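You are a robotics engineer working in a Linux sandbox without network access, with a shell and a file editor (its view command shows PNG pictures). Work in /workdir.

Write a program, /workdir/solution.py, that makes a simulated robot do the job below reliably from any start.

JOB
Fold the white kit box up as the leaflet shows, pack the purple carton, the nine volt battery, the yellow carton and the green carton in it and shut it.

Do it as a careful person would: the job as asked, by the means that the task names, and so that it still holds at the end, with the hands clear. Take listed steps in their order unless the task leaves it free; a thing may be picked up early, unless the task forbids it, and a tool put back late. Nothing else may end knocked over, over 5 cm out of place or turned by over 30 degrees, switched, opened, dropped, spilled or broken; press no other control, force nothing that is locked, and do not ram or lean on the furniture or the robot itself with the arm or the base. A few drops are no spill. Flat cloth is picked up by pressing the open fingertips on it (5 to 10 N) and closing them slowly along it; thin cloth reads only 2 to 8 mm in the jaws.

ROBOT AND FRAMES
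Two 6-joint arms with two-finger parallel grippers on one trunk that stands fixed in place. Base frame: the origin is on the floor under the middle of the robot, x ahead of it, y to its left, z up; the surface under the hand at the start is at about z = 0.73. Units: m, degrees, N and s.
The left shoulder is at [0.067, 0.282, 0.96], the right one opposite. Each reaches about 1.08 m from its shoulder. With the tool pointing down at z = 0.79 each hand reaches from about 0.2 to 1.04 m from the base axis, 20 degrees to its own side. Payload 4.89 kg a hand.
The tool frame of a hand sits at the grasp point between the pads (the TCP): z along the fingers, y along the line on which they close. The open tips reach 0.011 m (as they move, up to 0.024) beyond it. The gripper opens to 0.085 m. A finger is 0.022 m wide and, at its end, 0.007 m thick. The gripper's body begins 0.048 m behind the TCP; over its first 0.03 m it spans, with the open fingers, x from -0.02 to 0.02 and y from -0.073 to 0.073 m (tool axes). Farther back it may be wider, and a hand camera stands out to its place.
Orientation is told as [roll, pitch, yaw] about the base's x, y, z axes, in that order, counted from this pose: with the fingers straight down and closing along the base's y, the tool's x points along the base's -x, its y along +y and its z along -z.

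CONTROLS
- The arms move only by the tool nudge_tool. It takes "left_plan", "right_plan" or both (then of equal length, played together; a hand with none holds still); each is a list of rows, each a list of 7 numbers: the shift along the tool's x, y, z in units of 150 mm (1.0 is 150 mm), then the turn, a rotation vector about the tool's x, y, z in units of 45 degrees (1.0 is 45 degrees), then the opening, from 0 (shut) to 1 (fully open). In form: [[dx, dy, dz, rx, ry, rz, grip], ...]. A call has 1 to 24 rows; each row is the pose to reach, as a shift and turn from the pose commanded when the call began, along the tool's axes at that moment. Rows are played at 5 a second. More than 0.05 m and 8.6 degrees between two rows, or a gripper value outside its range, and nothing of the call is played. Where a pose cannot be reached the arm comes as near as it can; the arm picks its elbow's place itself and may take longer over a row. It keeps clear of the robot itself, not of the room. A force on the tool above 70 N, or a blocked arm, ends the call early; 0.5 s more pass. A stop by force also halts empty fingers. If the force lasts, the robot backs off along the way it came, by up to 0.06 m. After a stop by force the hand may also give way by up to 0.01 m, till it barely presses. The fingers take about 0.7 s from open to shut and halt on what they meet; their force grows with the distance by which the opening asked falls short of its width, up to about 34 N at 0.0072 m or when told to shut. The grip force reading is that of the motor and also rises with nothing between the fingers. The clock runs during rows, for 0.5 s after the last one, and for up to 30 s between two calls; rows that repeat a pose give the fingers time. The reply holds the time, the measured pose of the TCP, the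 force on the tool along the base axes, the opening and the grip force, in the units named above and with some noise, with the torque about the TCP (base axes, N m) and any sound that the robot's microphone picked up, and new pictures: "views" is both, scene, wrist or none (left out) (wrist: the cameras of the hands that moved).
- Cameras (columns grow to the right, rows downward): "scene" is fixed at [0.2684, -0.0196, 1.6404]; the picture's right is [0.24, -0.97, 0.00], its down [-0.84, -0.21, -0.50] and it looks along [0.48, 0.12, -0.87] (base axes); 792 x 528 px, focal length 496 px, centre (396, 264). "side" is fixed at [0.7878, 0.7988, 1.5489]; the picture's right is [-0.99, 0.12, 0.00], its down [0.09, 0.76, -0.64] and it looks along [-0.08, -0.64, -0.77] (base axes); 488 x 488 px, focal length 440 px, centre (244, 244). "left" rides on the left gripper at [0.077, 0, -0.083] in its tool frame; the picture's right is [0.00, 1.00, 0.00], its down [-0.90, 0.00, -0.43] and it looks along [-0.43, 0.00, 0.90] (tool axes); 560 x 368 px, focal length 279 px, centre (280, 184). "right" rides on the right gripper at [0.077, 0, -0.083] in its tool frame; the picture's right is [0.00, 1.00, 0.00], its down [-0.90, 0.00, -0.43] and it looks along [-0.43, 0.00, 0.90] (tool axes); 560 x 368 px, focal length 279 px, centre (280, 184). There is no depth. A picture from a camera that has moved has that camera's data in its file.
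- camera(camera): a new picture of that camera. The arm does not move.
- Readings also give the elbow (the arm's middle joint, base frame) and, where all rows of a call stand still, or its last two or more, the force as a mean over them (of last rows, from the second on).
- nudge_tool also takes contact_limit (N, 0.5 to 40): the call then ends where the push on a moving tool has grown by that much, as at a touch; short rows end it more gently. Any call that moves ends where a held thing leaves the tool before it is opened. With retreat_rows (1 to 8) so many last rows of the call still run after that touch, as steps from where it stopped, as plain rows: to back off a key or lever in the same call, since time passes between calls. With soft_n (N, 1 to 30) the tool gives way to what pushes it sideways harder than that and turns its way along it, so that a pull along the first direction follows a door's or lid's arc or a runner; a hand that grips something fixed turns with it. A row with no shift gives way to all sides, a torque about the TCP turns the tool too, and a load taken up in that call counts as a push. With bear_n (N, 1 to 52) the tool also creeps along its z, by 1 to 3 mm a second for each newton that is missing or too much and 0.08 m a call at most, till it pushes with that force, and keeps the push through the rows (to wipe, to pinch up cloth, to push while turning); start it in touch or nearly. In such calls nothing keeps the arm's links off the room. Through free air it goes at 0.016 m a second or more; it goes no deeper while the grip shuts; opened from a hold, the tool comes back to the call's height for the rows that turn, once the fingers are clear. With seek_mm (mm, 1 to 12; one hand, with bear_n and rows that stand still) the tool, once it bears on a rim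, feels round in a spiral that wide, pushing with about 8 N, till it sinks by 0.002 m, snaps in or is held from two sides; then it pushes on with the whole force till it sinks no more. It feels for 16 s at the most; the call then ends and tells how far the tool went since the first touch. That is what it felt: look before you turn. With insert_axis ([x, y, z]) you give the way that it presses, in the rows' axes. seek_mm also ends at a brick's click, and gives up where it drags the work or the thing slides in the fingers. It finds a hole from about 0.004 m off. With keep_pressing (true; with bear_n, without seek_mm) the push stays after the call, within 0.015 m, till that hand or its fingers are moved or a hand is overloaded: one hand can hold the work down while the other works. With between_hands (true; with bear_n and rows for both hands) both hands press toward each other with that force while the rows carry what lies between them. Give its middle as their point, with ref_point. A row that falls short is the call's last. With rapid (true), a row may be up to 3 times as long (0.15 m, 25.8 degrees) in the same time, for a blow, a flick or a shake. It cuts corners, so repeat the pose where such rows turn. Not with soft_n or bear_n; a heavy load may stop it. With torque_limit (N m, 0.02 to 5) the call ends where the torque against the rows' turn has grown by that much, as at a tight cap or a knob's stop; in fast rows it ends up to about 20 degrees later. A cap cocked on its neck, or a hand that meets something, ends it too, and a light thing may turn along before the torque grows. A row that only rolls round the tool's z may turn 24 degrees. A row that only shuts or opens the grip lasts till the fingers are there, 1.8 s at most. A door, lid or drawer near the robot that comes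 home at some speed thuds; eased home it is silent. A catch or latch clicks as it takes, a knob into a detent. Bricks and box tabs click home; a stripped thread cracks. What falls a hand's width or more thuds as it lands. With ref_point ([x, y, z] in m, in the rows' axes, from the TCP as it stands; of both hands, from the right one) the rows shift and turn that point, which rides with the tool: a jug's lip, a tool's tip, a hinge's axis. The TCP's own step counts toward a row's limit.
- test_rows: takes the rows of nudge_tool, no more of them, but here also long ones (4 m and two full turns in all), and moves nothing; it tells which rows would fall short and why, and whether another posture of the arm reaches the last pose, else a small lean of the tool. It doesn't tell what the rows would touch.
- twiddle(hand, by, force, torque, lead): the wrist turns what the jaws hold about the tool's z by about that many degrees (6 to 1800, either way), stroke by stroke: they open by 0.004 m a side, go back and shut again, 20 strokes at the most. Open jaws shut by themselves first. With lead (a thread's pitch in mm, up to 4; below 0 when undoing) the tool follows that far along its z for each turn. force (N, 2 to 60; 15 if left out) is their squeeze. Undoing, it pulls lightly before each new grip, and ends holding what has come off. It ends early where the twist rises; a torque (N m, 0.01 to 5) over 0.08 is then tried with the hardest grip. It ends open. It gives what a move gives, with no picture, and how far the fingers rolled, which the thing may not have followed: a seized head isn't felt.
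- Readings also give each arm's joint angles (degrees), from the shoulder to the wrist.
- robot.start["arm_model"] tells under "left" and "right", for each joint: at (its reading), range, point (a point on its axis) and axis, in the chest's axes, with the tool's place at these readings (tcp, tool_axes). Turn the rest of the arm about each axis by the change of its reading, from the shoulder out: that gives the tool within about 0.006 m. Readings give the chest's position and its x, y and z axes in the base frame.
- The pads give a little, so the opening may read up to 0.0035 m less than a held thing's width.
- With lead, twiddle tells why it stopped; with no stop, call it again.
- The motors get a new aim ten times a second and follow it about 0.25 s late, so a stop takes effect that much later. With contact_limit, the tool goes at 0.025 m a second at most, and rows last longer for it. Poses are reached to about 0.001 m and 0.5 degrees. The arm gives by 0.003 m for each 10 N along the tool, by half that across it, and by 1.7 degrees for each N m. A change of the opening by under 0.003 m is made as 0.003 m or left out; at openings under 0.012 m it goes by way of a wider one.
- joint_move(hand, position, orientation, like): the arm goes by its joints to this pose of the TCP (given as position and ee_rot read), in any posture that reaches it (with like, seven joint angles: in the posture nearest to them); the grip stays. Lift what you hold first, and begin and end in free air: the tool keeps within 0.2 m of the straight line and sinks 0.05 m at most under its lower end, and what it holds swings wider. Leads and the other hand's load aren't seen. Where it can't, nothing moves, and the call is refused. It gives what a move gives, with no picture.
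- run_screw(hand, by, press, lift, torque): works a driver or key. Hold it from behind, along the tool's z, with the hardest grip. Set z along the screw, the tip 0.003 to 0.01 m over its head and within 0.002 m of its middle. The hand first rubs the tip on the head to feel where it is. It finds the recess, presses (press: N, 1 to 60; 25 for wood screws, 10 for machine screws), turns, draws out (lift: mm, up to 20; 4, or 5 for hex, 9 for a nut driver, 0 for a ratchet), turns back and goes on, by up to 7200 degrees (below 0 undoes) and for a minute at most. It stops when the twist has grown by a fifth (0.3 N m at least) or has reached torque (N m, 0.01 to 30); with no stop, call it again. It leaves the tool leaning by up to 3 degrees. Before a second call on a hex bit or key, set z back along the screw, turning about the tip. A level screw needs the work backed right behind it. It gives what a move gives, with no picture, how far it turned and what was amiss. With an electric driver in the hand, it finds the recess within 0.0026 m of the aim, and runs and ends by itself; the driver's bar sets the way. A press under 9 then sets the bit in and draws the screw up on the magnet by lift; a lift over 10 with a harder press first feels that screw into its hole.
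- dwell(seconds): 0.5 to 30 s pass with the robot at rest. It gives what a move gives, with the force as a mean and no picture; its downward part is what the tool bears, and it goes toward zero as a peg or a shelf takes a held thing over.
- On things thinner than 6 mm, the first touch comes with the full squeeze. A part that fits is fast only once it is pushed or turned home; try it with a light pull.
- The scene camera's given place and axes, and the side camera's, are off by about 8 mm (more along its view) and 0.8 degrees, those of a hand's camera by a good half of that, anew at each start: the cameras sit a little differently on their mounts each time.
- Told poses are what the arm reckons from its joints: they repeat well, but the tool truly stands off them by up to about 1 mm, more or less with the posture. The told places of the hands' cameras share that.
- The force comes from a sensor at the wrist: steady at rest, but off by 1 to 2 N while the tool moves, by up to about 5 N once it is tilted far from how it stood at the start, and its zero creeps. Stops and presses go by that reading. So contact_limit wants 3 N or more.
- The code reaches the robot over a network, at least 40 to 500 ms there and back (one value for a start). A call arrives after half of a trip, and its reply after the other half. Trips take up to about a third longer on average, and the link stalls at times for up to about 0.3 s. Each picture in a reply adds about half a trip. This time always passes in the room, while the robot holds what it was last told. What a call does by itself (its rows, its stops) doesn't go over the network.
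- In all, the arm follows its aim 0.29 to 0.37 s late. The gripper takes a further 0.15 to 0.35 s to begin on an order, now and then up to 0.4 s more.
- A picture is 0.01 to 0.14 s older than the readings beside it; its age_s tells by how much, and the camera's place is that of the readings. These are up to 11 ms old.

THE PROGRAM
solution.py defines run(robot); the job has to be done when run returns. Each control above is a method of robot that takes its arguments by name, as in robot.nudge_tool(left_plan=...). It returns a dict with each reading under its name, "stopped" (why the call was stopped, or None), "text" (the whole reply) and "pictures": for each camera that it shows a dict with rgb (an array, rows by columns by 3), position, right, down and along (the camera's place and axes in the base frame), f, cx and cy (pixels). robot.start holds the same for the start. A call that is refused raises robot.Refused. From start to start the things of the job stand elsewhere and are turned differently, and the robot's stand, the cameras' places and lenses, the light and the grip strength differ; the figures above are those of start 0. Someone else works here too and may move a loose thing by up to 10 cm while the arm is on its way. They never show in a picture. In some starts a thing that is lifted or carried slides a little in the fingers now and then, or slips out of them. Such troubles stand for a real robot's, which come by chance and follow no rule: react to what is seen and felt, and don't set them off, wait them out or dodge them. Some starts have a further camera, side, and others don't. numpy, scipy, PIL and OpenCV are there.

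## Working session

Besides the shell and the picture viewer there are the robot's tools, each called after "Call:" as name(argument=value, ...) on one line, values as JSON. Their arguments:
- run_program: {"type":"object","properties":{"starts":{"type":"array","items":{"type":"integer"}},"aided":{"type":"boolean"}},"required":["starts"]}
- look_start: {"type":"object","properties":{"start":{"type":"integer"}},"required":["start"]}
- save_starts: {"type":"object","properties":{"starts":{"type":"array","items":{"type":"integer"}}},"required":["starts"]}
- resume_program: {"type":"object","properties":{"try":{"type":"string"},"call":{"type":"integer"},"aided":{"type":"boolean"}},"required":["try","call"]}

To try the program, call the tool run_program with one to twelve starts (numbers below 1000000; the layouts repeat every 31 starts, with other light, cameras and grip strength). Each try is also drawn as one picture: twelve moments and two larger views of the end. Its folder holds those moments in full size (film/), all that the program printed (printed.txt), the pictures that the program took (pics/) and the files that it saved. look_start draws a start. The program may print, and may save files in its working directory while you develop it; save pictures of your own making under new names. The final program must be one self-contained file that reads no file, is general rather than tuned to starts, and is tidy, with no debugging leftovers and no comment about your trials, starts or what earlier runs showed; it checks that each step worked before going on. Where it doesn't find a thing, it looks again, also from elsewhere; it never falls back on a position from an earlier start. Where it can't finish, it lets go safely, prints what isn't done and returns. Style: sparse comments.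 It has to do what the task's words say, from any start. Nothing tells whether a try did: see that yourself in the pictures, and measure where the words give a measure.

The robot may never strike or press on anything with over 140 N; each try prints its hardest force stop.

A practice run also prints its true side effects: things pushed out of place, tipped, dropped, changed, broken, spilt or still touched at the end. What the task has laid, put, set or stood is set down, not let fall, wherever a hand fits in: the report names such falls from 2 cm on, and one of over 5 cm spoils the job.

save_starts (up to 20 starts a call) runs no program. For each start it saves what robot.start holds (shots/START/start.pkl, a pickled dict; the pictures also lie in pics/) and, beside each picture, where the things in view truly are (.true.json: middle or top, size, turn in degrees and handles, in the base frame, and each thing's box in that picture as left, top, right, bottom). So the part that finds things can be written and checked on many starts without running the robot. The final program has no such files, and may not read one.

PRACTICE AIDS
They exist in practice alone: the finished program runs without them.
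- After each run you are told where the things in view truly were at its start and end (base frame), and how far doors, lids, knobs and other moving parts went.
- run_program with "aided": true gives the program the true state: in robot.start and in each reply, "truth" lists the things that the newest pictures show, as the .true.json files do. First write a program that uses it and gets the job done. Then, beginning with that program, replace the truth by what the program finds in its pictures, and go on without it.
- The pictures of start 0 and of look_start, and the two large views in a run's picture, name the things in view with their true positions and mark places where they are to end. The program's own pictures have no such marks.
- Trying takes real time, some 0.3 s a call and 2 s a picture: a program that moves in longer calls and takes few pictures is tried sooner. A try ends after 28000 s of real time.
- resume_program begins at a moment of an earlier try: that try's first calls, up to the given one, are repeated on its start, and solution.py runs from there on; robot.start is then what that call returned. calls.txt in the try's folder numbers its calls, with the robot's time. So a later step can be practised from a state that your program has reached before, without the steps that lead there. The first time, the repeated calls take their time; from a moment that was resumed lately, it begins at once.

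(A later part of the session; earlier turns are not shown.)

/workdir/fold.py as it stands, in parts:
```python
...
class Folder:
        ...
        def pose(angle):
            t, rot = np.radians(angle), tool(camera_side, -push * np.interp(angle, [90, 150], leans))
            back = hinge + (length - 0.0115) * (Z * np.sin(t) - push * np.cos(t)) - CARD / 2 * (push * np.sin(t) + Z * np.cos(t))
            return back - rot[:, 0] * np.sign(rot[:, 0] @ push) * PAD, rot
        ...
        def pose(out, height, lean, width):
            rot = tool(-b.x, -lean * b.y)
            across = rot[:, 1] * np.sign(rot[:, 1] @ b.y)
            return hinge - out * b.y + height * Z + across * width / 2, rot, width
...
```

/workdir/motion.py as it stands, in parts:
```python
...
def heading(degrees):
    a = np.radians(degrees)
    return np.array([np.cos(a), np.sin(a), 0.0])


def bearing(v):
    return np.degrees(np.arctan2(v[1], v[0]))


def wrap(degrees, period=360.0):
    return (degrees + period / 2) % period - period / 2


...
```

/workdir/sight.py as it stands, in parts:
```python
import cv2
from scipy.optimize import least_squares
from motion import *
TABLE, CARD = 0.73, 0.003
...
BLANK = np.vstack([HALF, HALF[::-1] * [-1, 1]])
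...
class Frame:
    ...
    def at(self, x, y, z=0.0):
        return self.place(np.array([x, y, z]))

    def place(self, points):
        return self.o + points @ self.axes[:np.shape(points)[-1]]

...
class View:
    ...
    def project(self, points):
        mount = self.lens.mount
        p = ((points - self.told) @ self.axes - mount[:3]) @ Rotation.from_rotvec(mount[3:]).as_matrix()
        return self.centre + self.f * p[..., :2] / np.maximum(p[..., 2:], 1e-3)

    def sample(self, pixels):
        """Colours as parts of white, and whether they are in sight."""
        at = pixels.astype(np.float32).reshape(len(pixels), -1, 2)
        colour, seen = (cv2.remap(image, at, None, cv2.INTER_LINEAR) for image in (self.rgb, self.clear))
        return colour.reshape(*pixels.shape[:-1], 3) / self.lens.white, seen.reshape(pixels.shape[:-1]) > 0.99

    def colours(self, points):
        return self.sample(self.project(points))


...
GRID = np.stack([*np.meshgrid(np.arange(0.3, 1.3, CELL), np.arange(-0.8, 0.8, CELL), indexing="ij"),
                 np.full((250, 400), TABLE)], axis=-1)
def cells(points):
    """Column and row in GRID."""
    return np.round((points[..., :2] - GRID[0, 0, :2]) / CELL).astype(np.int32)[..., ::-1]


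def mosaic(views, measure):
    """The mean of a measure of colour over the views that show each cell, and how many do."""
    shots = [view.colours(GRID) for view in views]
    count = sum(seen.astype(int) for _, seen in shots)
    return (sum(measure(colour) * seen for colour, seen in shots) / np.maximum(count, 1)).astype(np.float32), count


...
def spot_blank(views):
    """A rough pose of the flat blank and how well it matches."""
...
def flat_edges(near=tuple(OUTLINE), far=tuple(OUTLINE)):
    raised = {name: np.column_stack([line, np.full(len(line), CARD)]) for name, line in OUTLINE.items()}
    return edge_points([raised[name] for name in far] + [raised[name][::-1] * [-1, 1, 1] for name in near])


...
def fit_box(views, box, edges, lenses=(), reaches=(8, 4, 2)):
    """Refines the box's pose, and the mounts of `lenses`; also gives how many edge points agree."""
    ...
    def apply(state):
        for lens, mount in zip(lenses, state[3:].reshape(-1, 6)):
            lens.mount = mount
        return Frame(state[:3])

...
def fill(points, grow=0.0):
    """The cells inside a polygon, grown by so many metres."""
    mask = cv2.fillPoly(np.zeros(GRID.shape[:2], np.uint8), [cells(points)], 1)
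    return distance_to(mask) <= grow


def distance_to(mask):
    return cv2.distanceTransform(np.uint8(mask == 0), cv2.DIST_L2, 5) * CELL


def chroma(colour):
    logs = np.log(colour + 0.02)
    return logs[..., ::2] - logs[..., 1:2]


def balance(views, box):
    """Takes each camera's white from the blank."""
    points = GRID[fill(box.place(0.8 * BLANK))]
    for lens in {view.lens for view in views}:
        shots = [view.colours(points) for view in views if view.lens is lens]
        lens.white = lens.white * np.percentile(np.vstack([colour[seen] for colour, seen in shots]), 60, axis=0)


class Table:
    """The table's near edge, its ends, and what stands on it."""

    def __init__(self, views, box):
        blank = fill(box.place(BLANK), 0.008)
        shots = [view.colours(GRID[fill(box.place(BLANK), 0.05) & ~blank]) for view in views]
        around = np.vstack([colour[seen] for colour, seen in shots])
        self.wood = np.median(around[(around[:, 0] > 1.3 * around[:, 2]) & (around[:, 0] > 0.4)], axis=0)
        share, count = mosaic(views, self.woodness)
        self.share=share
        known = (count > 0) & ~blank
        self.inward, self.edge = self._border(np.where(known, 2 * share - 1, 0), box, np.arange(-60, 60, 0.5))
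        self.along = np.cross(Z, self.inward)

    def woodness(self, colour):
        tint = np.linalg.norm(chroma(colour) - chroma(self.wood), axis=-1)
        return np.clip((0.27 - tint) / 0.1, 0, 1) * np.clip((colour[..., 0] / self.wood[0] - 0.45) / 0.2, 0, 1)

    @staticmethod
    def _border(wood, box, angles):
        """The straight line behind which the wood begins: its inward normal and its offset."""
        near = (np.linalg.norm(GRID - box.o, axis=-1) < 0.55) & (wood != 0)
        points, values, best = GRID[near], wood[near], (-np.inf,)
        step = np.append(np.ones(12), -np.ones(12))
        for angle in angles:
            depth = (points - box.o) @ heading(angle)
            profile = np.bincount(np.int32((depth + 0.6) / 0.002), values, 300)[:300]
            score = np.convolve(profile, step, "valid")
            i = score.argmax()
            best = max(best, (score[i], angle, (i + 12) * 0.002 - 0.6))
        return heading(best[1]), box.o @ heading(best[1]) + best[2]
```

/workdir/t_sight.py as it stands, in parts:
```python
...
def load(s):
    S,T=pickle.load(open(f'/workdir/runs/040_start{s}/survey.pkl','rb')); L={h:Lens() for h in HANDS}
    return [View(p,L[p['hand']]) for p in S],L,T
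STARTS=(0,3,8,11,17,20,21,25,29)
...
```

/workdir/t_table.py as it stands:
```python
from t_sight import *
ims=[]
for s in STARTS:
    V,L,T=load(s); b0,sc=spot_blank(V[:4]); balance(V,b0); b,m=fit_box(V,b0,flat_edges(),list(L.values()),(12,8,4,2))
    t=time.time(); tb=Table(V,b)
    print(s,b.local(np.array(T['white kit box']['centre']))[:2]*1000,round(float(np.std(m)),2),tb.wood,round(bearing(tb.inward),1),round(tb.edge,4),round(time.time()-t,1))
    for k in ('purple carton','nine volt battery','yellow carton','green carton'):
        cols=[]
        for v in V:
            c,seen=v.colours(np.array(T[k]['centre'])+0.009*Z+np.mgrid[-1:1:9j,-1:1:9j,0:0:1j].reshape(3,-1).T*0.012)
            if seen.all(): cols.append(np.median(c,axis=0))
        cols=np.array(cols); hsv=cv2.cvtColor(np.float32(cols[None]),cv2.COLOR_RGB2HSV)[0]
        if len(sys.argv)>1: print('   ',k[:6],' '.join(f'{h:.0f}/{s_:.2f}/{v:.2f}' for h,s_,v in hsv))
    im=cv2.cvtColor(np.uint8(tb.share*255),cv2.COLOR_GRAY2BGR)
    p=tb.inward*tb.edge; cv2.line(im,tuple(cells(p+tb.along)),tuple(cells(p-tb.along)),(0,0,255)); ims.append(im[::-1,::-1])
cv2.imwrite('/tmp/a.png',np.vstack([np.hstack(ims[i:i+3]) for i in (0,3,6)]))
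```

View /tmp/a.png

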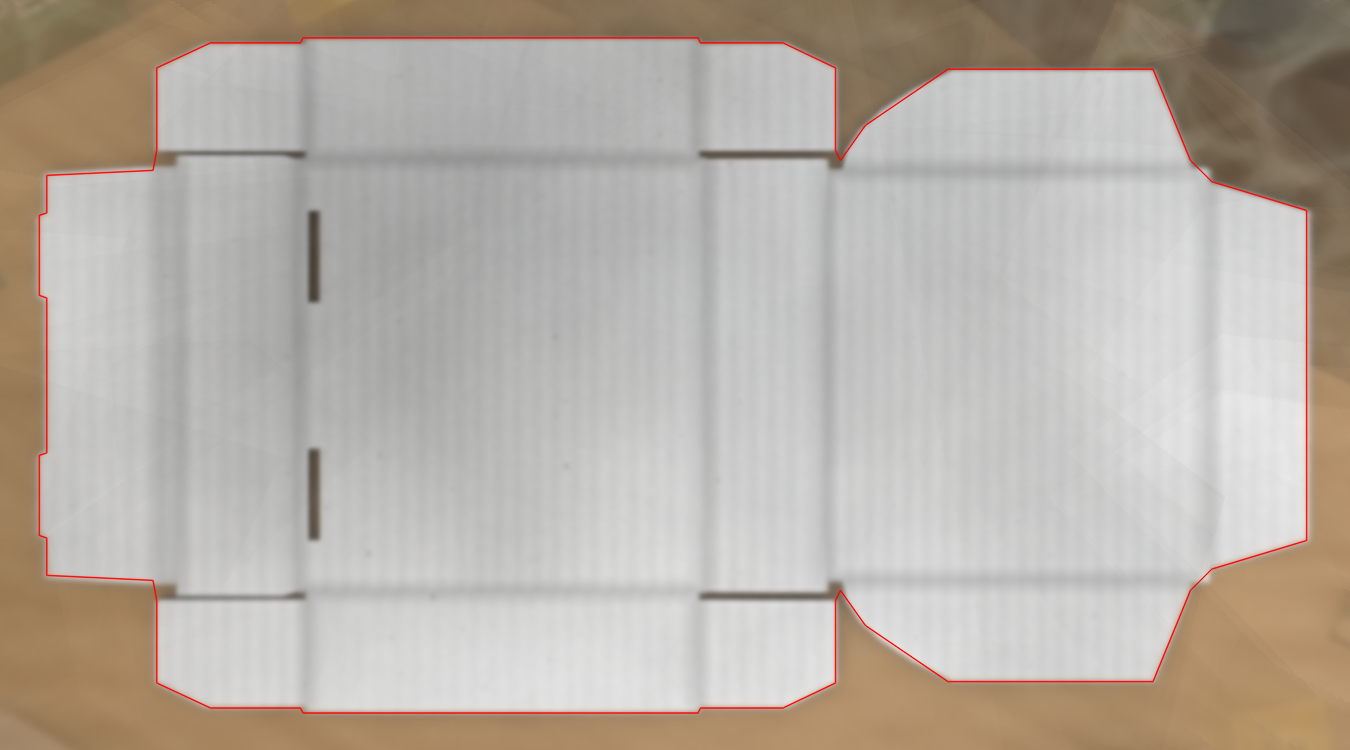

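```bash
cd /workdir; python - <<'E'
s=open('t_table.py').read()
i=s.index("    for k in ('purple"); j=s.index("    im=cv2.cvtColor(np.uint8")
open('t_table.py','w').write(s[:i]+s[j:])
s=open('sight.py').read()
s=s.replace('''        near = (np.linalg.norm(GRID - box.o, axis=-1) < 0.55) & (wood != 0)
''','''        middle = box.at(0, 0.07)
        near = (np.linalg.norm(GRID - middle, axis=-1) < 0.55) & (wood != 0)
''').replace('''            depth = (points - box.o) @ heading(angle)
            profile = np.bincount(np.int32((depth + 0.6) / 0.002), values, 300)[:300]
''','''            depth = (points - middle) @ heading(angle)
            profile = np.bincount(np.int32((depth + 0.6) / 0.002), values, 300)[130:300]
''').replace("(i + 12) * 0.002 - 0.6))","(i + 142) * 0.002 - 0.6))").replace("box.o @ heading(best[1])","middle @ heading(best[1])")
open('sight.py','w').write(s)
E
python t_table.py
```

```text
0 [ 0.47 -0.2 ] 0.31 [0.82 0.66 0.49] -45.0 0.2898 0.1
3 [-0.4  0.7] 0.23 [0.78 0.63 0.47] 0.0 0.5884 0.1
8 [-0.25 -0.85] 0.29 [0.82 0.67 0.5 ] 0.0 0.637 0.1
11 [-0.68  0.76] 0.23 [0.81 0.65 0.48] 0.0 0.5892 0.1
17 [-0.02  0.3 ] 0.23 [0.85 0.69 0.51] 0.0 0.6379 0.1
20 [-0.02  0.04] 0.39 [0.81 0.66 0.48] 0.0 0.6889 0.1
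21 [-1.31 -0.24] 0.27 [0.81 0.66 0.49] 0.0 0.5899 0.1
25 [ 1.12 -0.87] 0.25 [0.81 0.66 0.49] 0.0 0.5883 0.1
29 [1.03 0.21] 0.25 [0.79 0.63 0.46] 0.0 0.5883 0.1
```

View /tmp/a.png

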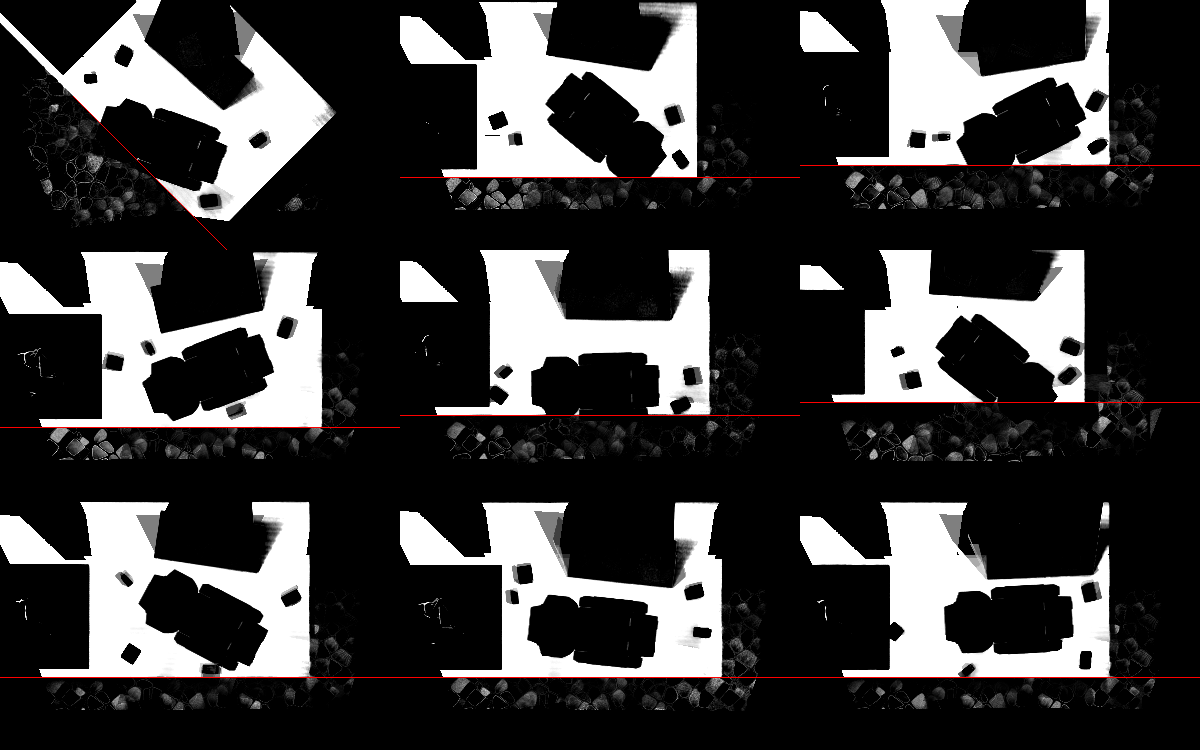

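```bash
cd /workdir
python - <<'E'
s=open('sight.py').read()
i=s.index('class Table:')
s=s[:i]+'''class Table:
    """The table's near edge, its right end, the bare wood and the leaflet."""

    def __init__(self, views, box):
        blank = fill(box.place(BLANK), 0.008)
        shots = [view.colours(GRID[fill(box.place(BLANK), 0.05) & ~blank]) for view in views]
        around = np.vstack([colour[seen] for colour, seen in shots])
        self.wood = np.median(around[(around[:, 0] > 1.3 * around[:, 2]) & (around[:, 0] > 0.4)], axis=0)
        share, count = mosaic(views, self.woodness)
        signs, middle = np.where((count > 0) & ~blank, 2 * share - 1, 0), box.at(0, 0.07)
        self.inward, self.edge = self._border(signs, middle, np.arange(-60, 60, 0.5), 0.34)
        self.along, self.end = self._border(signs, middle, [bearing(self.inward) + 90], 0.7)
        self.top = self.inside(GRID) > 0
        self.bare = self.top & ((share > 0.3) | blank)
        paper = np.uint8(self.top & ~self.bare & (mosaic(views, cardness)[0] > -0.3) & (count > 0))
        paper = cv2.morphologyEx(cv2.morphologyEx(paper, cv2.MORPH_CLOSE, np.ones((5, 5))), cv2.MORPH_OPEN, np.ones((13, 13)))
        for _ in range(8):
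            paper = cv2.dilate(paper, np.ones((3, 3))) & ~self.bare
        self.leaflet = distance_to(paper)

    def inside(self, points):
        return np.minimum(points @ self.inward - self.edge, points @ self.along - self.end)

    def woodness(self, colour):
        tint = np.linalg.norm(chroma(colour) - chroma(self.wood), axis=-1)
        return np.clip((0.27 - tint) / 0.1, 0, 1) * np.clip((colour[..., 0] / self.wood[0] - 0.45) / 0.2, 0, 1)

    @staticmethod
    def _border(signs, middle, angles, farthest):
        """The straight line behind which the wood begins: its inward normal and its offset."""
        points, values, best = GRID[signs != 0] - middle, signs[signs != 0], (-np.inf,)
        for angle in angles:
            profile, bins = np.histogram(points @ heading(angle), np.arange(-farthest, 0, 0.002), weights=values)
            score = np.convolve(profile, np.repeat([1, -1], 12), "valid")
            best = max(best, (score.max(), angle, bins[score.argmax() + 12]))
        return heading(best[1]), middle @ heading(best[1]) + best[2]


def lookup(chart, points):
    column, row = np.moveaxis(np.clip(cells(points), 0, np.array(chart.shape[::-1]) - 1), -1, 0)
    return chart[row, column]


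CORNERS = np.array([(x, y, z) for z in (0, 1) for x, y in ((0.5, 0.5), (-0.5, 0.5), (-0.5, -0.5), (0.5, -0.5))])


class Item:
    def __init__(self, name, size, hues, saturation):
        self.name, self.size, self.hues, self.saturation = name, np.array(size), hues, saturation
        self.pose = None

    @property
    def foot(self):
        return np.array([self.pose[0], self.pose[1], TABLE])

    def corners(self, pose=None, lift=0.0):
        x, y, yaw = self.pose if pose is None else pose
        return [x, y, TABLE + lift] + (CORNERS * self.size) @ np.array([heading(yaw), heading(yaw + 90), Z])

    def sightings(self, view, lift=0.0):
        """Poses at which the item would fill a patch of its colour, with how well it does."""
        hsv = cv2.cvtColor(np.float32(view.rgb / view.lens.white), cv2.COLOR_RGB2HSV)
        mask = cv2.inRange(hsv, (self.hues[0], self.saturation, 0.08), (self.hues[1], 1, 9))
        mask = cv2.morphologyEx(cv2.morphologyEx(mask, cv2.MORPH_OPEN, np.ones((2, 2))), cv2.MORPH_CLOSE, np.ones((5, 5)))
        for contour in cv2.findContours(mask, cv2.RETR_EXTERNAL, cv2.CHAIN_APPROX_SIMPLE)[0]:
            patch = np.float32(cv2.convexHull(contour)[:, 0])
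            area = cv2.contourArea(patch)
            if area < 100 or not view.sample(patch)[1].all():
                continue

            def overlap(pose):
                shape = cv2.convexHull(np.float32(view.project(self.corners(pose, lift))))
                common = cv2.intersectConvexConvex(shape, patch)[0]
                return common / (area + cv2.contourArea(shape) - common)

            middle = view.ground((patch.min(axis=0) + patch.max(axis=0)) / 2, TABLE + lift + self.size[2] / 2)
            guesses = sorted((np.append(middle[:2], yaw) for yaw in range(0, 180, 10)), key=overlap)
            if overlap(guesses[-1]) > 0.5:
                for guess in guesses[-1], guesses[-1] + [0, 0, 90]:
                    simplex = guess + np.vstack([np.zeros(3), np.diag([0.003, 0.003, 6])])
                    fit = minimize(lambda pose: -overlap(pose), guess, method="Nelder-Mead",
                                   options={"initial_simplex": simplex, "maxfev": 90})
                    yield -fit.fun, fit.x


def make_items():
    return [Item("purple carton", (0.060, 0.053, 0.017), (225, 280), 0.18),
            Item("nine volt battery", (0.049, 0.026, 0.018), (175, 210), 0.25),
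            Item("yellow carton", (0.062, 0.036, 0.020), (40, 58), 0.45),
            Item("green carton", (0.066, 0.044, 0.018), (120, 165), 0.2)]
'''
s=s.replace("import least_squares","import least_squares, minimize").replace('''    def sample(self, pixels):''','''    def ground(self, pixel, height):
        mount = self.lens.mount
        eye = self.told + self.axes @ mount[:3]
        ray = self.axes @ Rotation.from_rotvec(mount[3:]).apply(np.append((pixel - self.centre) / self.f, 1))
        return eye + ray * (height - eye[2]) / ray[2]

    def sample(self, pixels):''')
open('sight.py','w').write(s)
E
cat > t_table.py <<'E'
from t_sight import *
ims=[]
for s in STARTS:
    V,L,T=load(s); b0,sc=spot_blank(V[:4]); balance(V,b0); b,m=fit_box(V,b0,flat_edges(),list(L.values()),(12,8,4,2))
    t=time.time(); tb=Table(V,b); out=[]
    for it in make_items():
        c=sorted([(q,p) for v in V for q,p in it.sightings(v)],key=lambda x:-x[0]); tr=T[it.name]
        wrong=[round(q,2) for q,p in c if np.linalg.norm(p[:2]-tr['centre'][:2])>0.02][:1]
        out.append(f"{it.name[0]} {c[0][0]:.2f} {(c[0][1][:2]-tr['centre'][:2])*1000//1} {wrap(c[0][1][2]-tr['yaw'],180):.0f} {wrong or ''}" if c else 'NONE')
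    print(s,round(tb.edge,3),round(tb.end,3),'|'.join(out),round(time.time()-t,1))
    im=cv2.cvtColor(np.uint8(tb.bare*200),cv2.COLOR_GRAY2BGR); im[tb.leaflet==0]=(0,0,255); ims.append(im[::-1,::-1])
top=np.vstack([np.hstack(ims[i:i+3]) for i in (0,3,6)]); cr=[]
for s in (8,29,11,20):
    V,L,T=load(s)
    for k in ('nine volt battery','purple carton'):
        best=max(V,key=lambda v:v.colours(np.array([T[k]['centre']]))[1][0]/np.linalg.norm(v.told-T[k]['centre'])); p=best.project(np.array(T[k]['centre']))
        cr.append(cv2.resize(cv2.getRectSubPix(np.uint8(best.rgb),(75,75),tuple(p)),(150,150))[:,:,::-1])
cv2.imwrite('/tmp/a.png',np.vstack([top,np.hstack(cr)]))
E
python t_table.py
```

```text
0 0.29 0.211 p 0.86 [5. 1.] 5 |n 0.67 [4. 1.] 20 |y 0.88 [4. 2.] 2 [np.float64(0.54)]|g 0.88 [1. 1.] 0  0.5
3 0.588 -0.392 p 0.94 [2. 1.] 0 |n 0.74 [5. 2.] 6 |y 0.96 [2. 0.] 1 [np.float64(0.75)]|g 0.95 [2. 0.] -0  0.5
8 0.637 -0.439 p 0.90 [4. 3.] 3 |n 0.68 [7. 6.] -1 [np.float64(0.65)]|y 0.96 [2. 1.] -1 [np.float64(0.62)]|g 0.91 [4. 0.] 1  0.5
11 0.589 -0.492 p 0.96 [2. 1.] -1 |n 0.74 [6. 0.] 3 |y 0.97 [ 1. -2.] -1 [np.float64(0.57)]|g 0.86 [ 6. -1.] 2  0.6
17 0.638 -0.438 p 0.91 [4. 4.] -0 |n 0.76 [3. 2.] 1 |NONE|g 0.86 [ 2. -2.] 5  0.5
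20 0.689 -0.342 p 0.83 [-2.  6.] -4 |n 0.71 [4. 0.] 7 |y 0.97 [ 0. -4.] -0 [np.float64(0.8)]|g 0.87 [5. 0.] -0  0.6
21 0.59 -0.438 p 0.92 [4. 2.] 0 |n 0.71 [6. 2.] -9 |y 0.98 [ 0. -2.] 1 [np.float64(0.76)]|g 0.86 [ 6. -1.] 1  0.6
25 0.588 -0.49 p 0.91 [4. 3.] -0 |n 0.79 [3. 3.] 3 |y 0.67 [-260.  -14.] -87 [np.float64(0.67)]|g 0.82 [5. 0.] -0  0.5
29 0.588 -0.438 NONE|n 0.81 [ 2. -2.] -1 |y 0.94 [1. 0.] -2 |g 0.86 [4. 1.] -4  0.6
```

View /tmp/a.png

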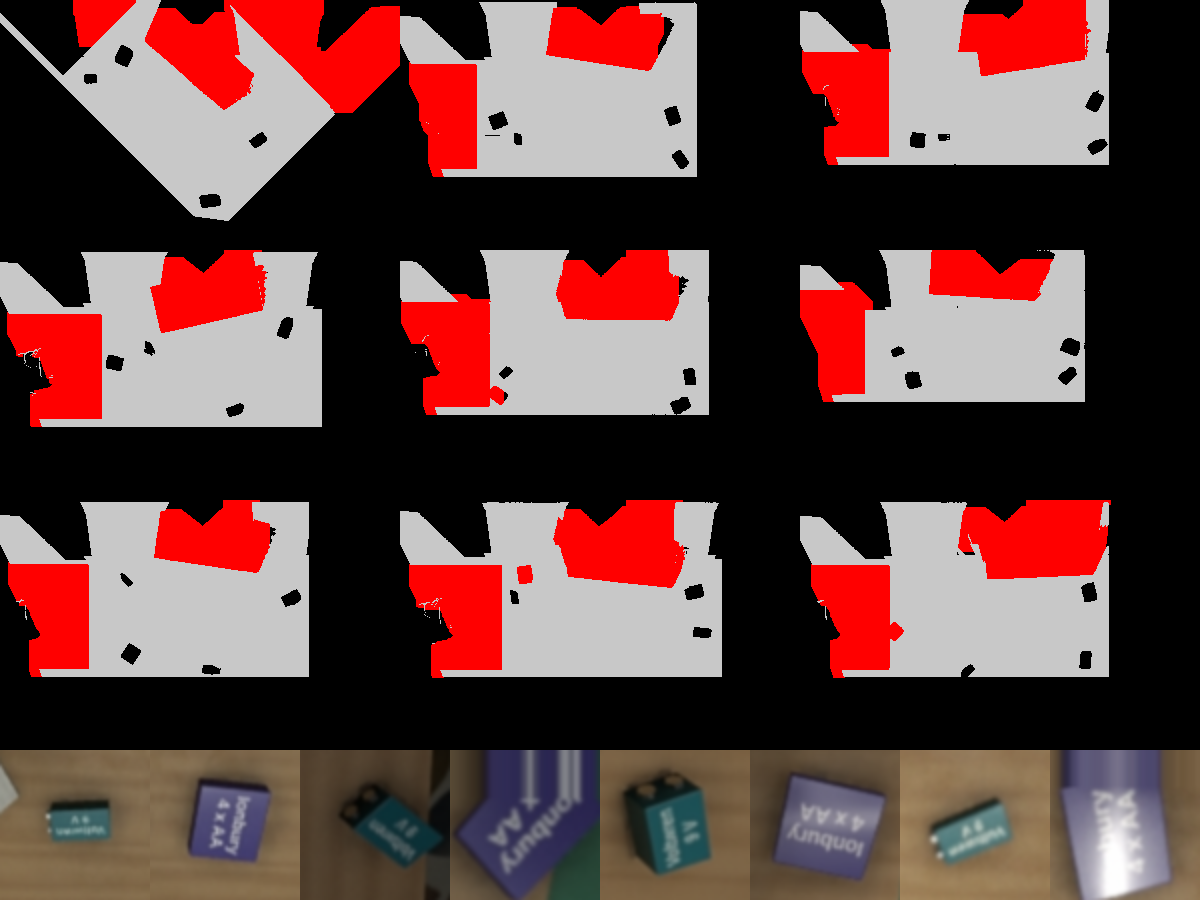

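```bash
cd /workdir; python - <<'E'
s=open('sight.py').read()
s=s.replace('''        paper = np.uint8(self.top & ~self.bare & (mosaic(views, cardness)[0] > -0.3) & (count > 0))
        paper = cv2.morphologyEx(cv2.morphologyEx(paper, cv2.MORPH_CLOSE, np.ones((5, 5))), cv2.MORPH_OPEN, np.ones((13, 13)))
        for _ in range(8):
            paper = cv2.dilate(paper, np.ones((3, 3))) & ~self.bare
''','''        grey, _ = mosaic(views, lambda colour: np.linalg.norm(chroma(colour), axis=-1) < 0.2)
        paper = cv2.morphologyEx(np.uint8(self.top & ~self.bare & (grey > 0.4)), cv2.MORPH_OPEN, np.ones((17, 17)))
        for _ in range(8):
            paper = cv2.dilate(paper, np.ones((3, 3))) & ~self.bare
''')
s=s.replace('''        mask = cv2.morphologyEx(cv2.morphologyEx(mask, cv2.MORPH_OPEN, np.ones((2, 2))), cv2.MORPH_CLOSE, np.ones((5, 5)))
''','''        mask = cv2.morphologyEx(cv2.medianBlur(mask, 3), cv2.MORPH_CLOSE, np.ones((5, 5)))
        shaded = cv2.inRange(hsv, (0, 0, 0), (360, 1, 0.27)) & np.uint8(255 * view.clear)
        for _ in range(int(0.011 * view.f / (view.told[2] - TABLE - lift))):
            mask |= cv2.dilate(mask, np.ones((3, 3))) & shaded
''').replace("if area < 100 or not view.sample(patch)[1].all():","if area < 100 or not view.sample(patch + 2 * np.sign(patch - patch.mean(axis=0)))[1].all():")
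open('sight.py','w').write(s)
s=open('t_table.py').read()
s=s.replace("for q,p in it.sightings(v)]","for q,p in it.sightings(v) if tb.inside(np.append(p[:2],0))>0]").replace("[round(q,2) for","[(round(float(q),2),p[:2].round(2)) for")
open('t_table.py','w').write(s)
E
python t_table.py
```

```text
0 0.29 0.211 p 0.89 [1. 0.] 5 |n 0.77 [ 1. -4.] 1 |y 0.85 [3. 1.] 7 |g 0.96 [0. 0.] -0  0.6
3 0.588 -0.392 p 0.94 [ 1. -1.] 0 |n 0.79 [2. 0.] 6 |y 0.96 [ 1. -1.] 1 |g 0.91 [ 1. -2.] -0  0.6
8 0.637 -0.439 p 0.92 [0. 1.] 3 |n 0.81 [0. 5.] -1 |y 0.96 [0. 0.] -1 |g 0.91 [ 2. -1.] 1  0.6
11 0.589 -0.492 p 0.95 [1. 0.] -1 |n 0.86 [2. 1.] 4 |y 0.96 [ 0. -2.] -1 |g 0.86 [ 4. -3.] 2  0.6
17 0.638 -0.438 p 0.93 [1. 1.] -1 |n 0.78 [1. 0.] 2 |NONE|g 0.89 [ 0. -2.] 5  0.6
20 0.689 -0.342 NONE|n 0.76 [ 0. -2.] 6 |y 0.94 [ 1. -2.] 0 |g 0.91 [-1. -3.] -2  0.6
21 0.59 -0.438 p 0.92 [2. 0.] -0 |n 0.79 [0. 1.] 8 |y 0.95 [ 1. -2.] -1 |g 0.87 [ 2. -3.] 5  0.6
25 0.588 -0.49 p 0.94 [0. 1.] -0 |n 0.83 [0. 1.] 3 |NONE|g 0.84 [ 0. -1.] 6  0.6
29 0.588 -0.438 NONE|n 0.84 [-1. -2.] -2 |y 0.93 [ 0. -2.] -2 |g 0.89 [-1. -1.] -4  0.6
```

```bash
cd /workdir; ls; cat motion.py
```

```text
__pycache__
clear.py
dev.py
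dry.py
fake.py
fold.py
kin.py
lib0.py
mont.py
motion.py
pics
runs
shots
sight.py
solution.py
start0
t_sight.py
t_table.py
topv.py
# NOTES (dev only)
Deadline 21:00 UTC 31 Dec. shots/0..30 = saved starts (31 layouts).
import numpy as np
from scipy.spatial.transform import Rotation

X, Y, Z = np.eye(3)
DOWN = np.diag([-1.0, 1.0, -1.0])
HANDS = ("left", "right")
SIDE = {"left": 1.0, "right": -1.0}
OPEN = 0.085
PAD = 0.011  # half a finger's width


class Trouble(Exception):
    pass


def unit(v):
    v = np.asarray(v, float)
    return v / np.linalg.norm(v)


def heading(degrees):
    a = np.radians(degrees)
    return np.array([np.cos(a), np.sin(a), 0.0])


def bearing(v):
    return np.degrees(np.arctan2(v[1], v[0]))


def wrap(degrees, period=360.0):
    return (degrees + period / 2) % period - period / 2


def tool(camera_side=-X, lean=(0.0, 0.0, 0.0)):
    """Fingers down, the wrist tipped toward `lean` by its length in degrees."""
    x = unit(camera_side)
    upright = np.column_stack([x, np.cross(-Z, x), -Z])
    return Rotation.from_rotvec(np.radians(np.cross(Z, lean))).as_matrix() @ upright


def tip_reach(width):
    """How far the fingertips stand beyond the TCP at this opening."""
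    return 0.011 + 0.914 * (np.sqrt(0.0571 ** 2 - (width / 2 - 0.0049) ** 2) - 0.043)


def reach_margin(hand, tip, rot):
    """By how much the arm could stretch further than this pose needs."""
    side, z = SIDE[hand], rot[:, 2]
    wrist = tip - 0.266 * z - [0.06, 0.42 * side, 0.96]
    radial = np.sqrt(max(wrist[0] ** 2 + wrist[1] ** 2 - 0.134 ** 2, 1e-6))
    ahead = heading(bearing(wrist) + side * np.degrees(np.arctan2(0.134, radial)))
    joint = wrist - 0.0997 * unit(np.cross(z, np.cross(Z, ahead)))
    return 0.8165 - np.hypot(joint @ ahead, joint[2])


class Arms:
    """Moves the hands through waypoints (fingertip, orientation, opening) given in the base frame."""

    def __init__(self, robot):
        self.robot, self.reply = robot, robot.start
        self.aim = {h: [None, None, float(np.clip(self.width(h), 0, OPEN))] for h in HANDS}
        for h in HANDS:
            if self.aim[h][2] < 0.003:
                self.aim[h][2] = 0.0
            self.sync(h)

    def rot(self, hand):
        return Rotation.from_euler("xyz", self.reply[hand + "_ee_rot"], degrees=True).as_matrix() @ DOWN

    def tcp(self, hand):
        return np.array(self.reply[hand + "_position"])

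    def tip(self, hand):
        return self.tcp(hand) + tip_reach(self.aim[hand][2]) * self.rot(hand)[:, 2]

    def width(self, hand):
        return self.reply[hand + "_width"]

    def force(self, hand):
        return np.array(self.reply.get(hand + "_mean force", self.reply[hand + "_wrist_force"]))

    def sync(self, hand):
        self.aim[hand][:2] = self.tip(hand), self.rot(hand)

    def _rows(self, ways, step, turn):
        rows, now = {h: [] for h in ways}, {h: self.aim[h] for h in ways}
        for i in range(max(map(len, ways.values()))):
            goal, spin, count = {}, {}, 1
            for h, way in ways.items():
                point = tuple(way[i]) if i < len(way) else ()
                goal[h] = [old if new is None else new for old, new in zip(now[h], point + (None,) * 3)]
                spin[h] = Rotation.from_matrix(now[h][1].T @ goal[h][1]).as_rotvec()
                count = max(count, np.linalg.norm(goal[h][0] - now[h][0]) / step,
                            np.degrees(np.linalg.norm(spin[h])) / turn)
            count = int(np.ceil(count - 1e-6))
            for h in ways:
                (p0, r0, w0), (p1, _, w1) = now[h], goal[h]
                rows[h] += [[p0 + (p1 - p0) * f, r0 @ Rotation.from_rotvec(spin[h] * f).as_matrix(), w0 + (w1 - w0) * f]
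                            for f in np.arange(1, count + 1) / count]
            now = goal
        return rows

    def _plan(self, hand, rows):
        p0, r0, w0 = self.aim[hand]
        start = p0 - tip_reach(w0) * r0[:, 2]
        return [[*map(float, r0.T @ (p - tip_reach(w) * r[:, 2] - start) / 0.15),
                 *map(float, np.degrees(Rotation.from_matrix(r0.T @ r).as_rotvec()) / 45),
                 float(np.clip(w / OPEN, 0, 1))] for p, r, w in rows]

    def play(self, ways, step=0.035, turn=8.0, check=True, **options):
        """True if all rows were played, False after a stop."""
        rows = self._rows(ways, step, turn)
        for first in range(0, max(map(len, rows.values())), 24):
            part = {h: r[first:first + 24] for h, r in rows.items()}
            self.reply = self.robot.nudge_tool(**{h + "_plan": self._plan(h, r) for h, r in part.items()}, **options)
            for h in part:
                self.aim[h] = list(part[h][-1])
            if self.reply["stopped"]:
                for h in part:
                    self.sync(h)
                return False
            if "bear_n" in options or not check:
                continue
            for h in part:
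                give = 0.012 + 0.0004 * np.linalg.norm(self.force(h))
                if np.linalg.norm(self.tip(h) - self.aim[h][0]) > give:
                    miss = self.tip(h) - self.aim[h][0]
                    for other in part:
                        self.sync(other)
                    raise Trouble(f"the {h} hand fell short of its aim by {miss.round(3)} " + str([l for l in self.reply["text"].split("\n") if "ow " in l or "short" in l]))
        return True

    def go(self, hand, *way, settle=0, **options):
        return self.play({hand: list(way) + [()] * settle}, **options)

    def shift(self, hand, by, **options):
        return self.go(hand, (self.aim[hand][0] + by,), **options)

    def grip(self, hand, width, **options):
        """Sets the opening with the wrist at rest."""
        tip, rot, before = self.aim[hand]
        return self.go(hand, (tip + (tip_reach(width) - tip_reach(before)) * rot[:, 2], rot, width), settle=2, **options)

    def touch(self, hand, by, limit=3):
        return not self.shift(hand, by, step=0.002, contact_limit=limit)

    def route(self, hand, tip, rot, width, height):
        """Up, across with the yaw passing through zero, and down."""
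        p0, r0, _ = self.aim[hand]
        high0, high1 = np.append(p0[:2], max(p0[2], height)), np.append(tip[:2], max(tip[2], height))
        way = [(high0,)] if high0[2] > p0[2] + 0.001 else []
        if abs(bearing(-r0[:, 0]) - bearing(-rot[:, 0])) > 150:
            way.append(((high0 + high1) / 2, DOWN))
        return way + [(high1, rot, width), (tip,)]
```

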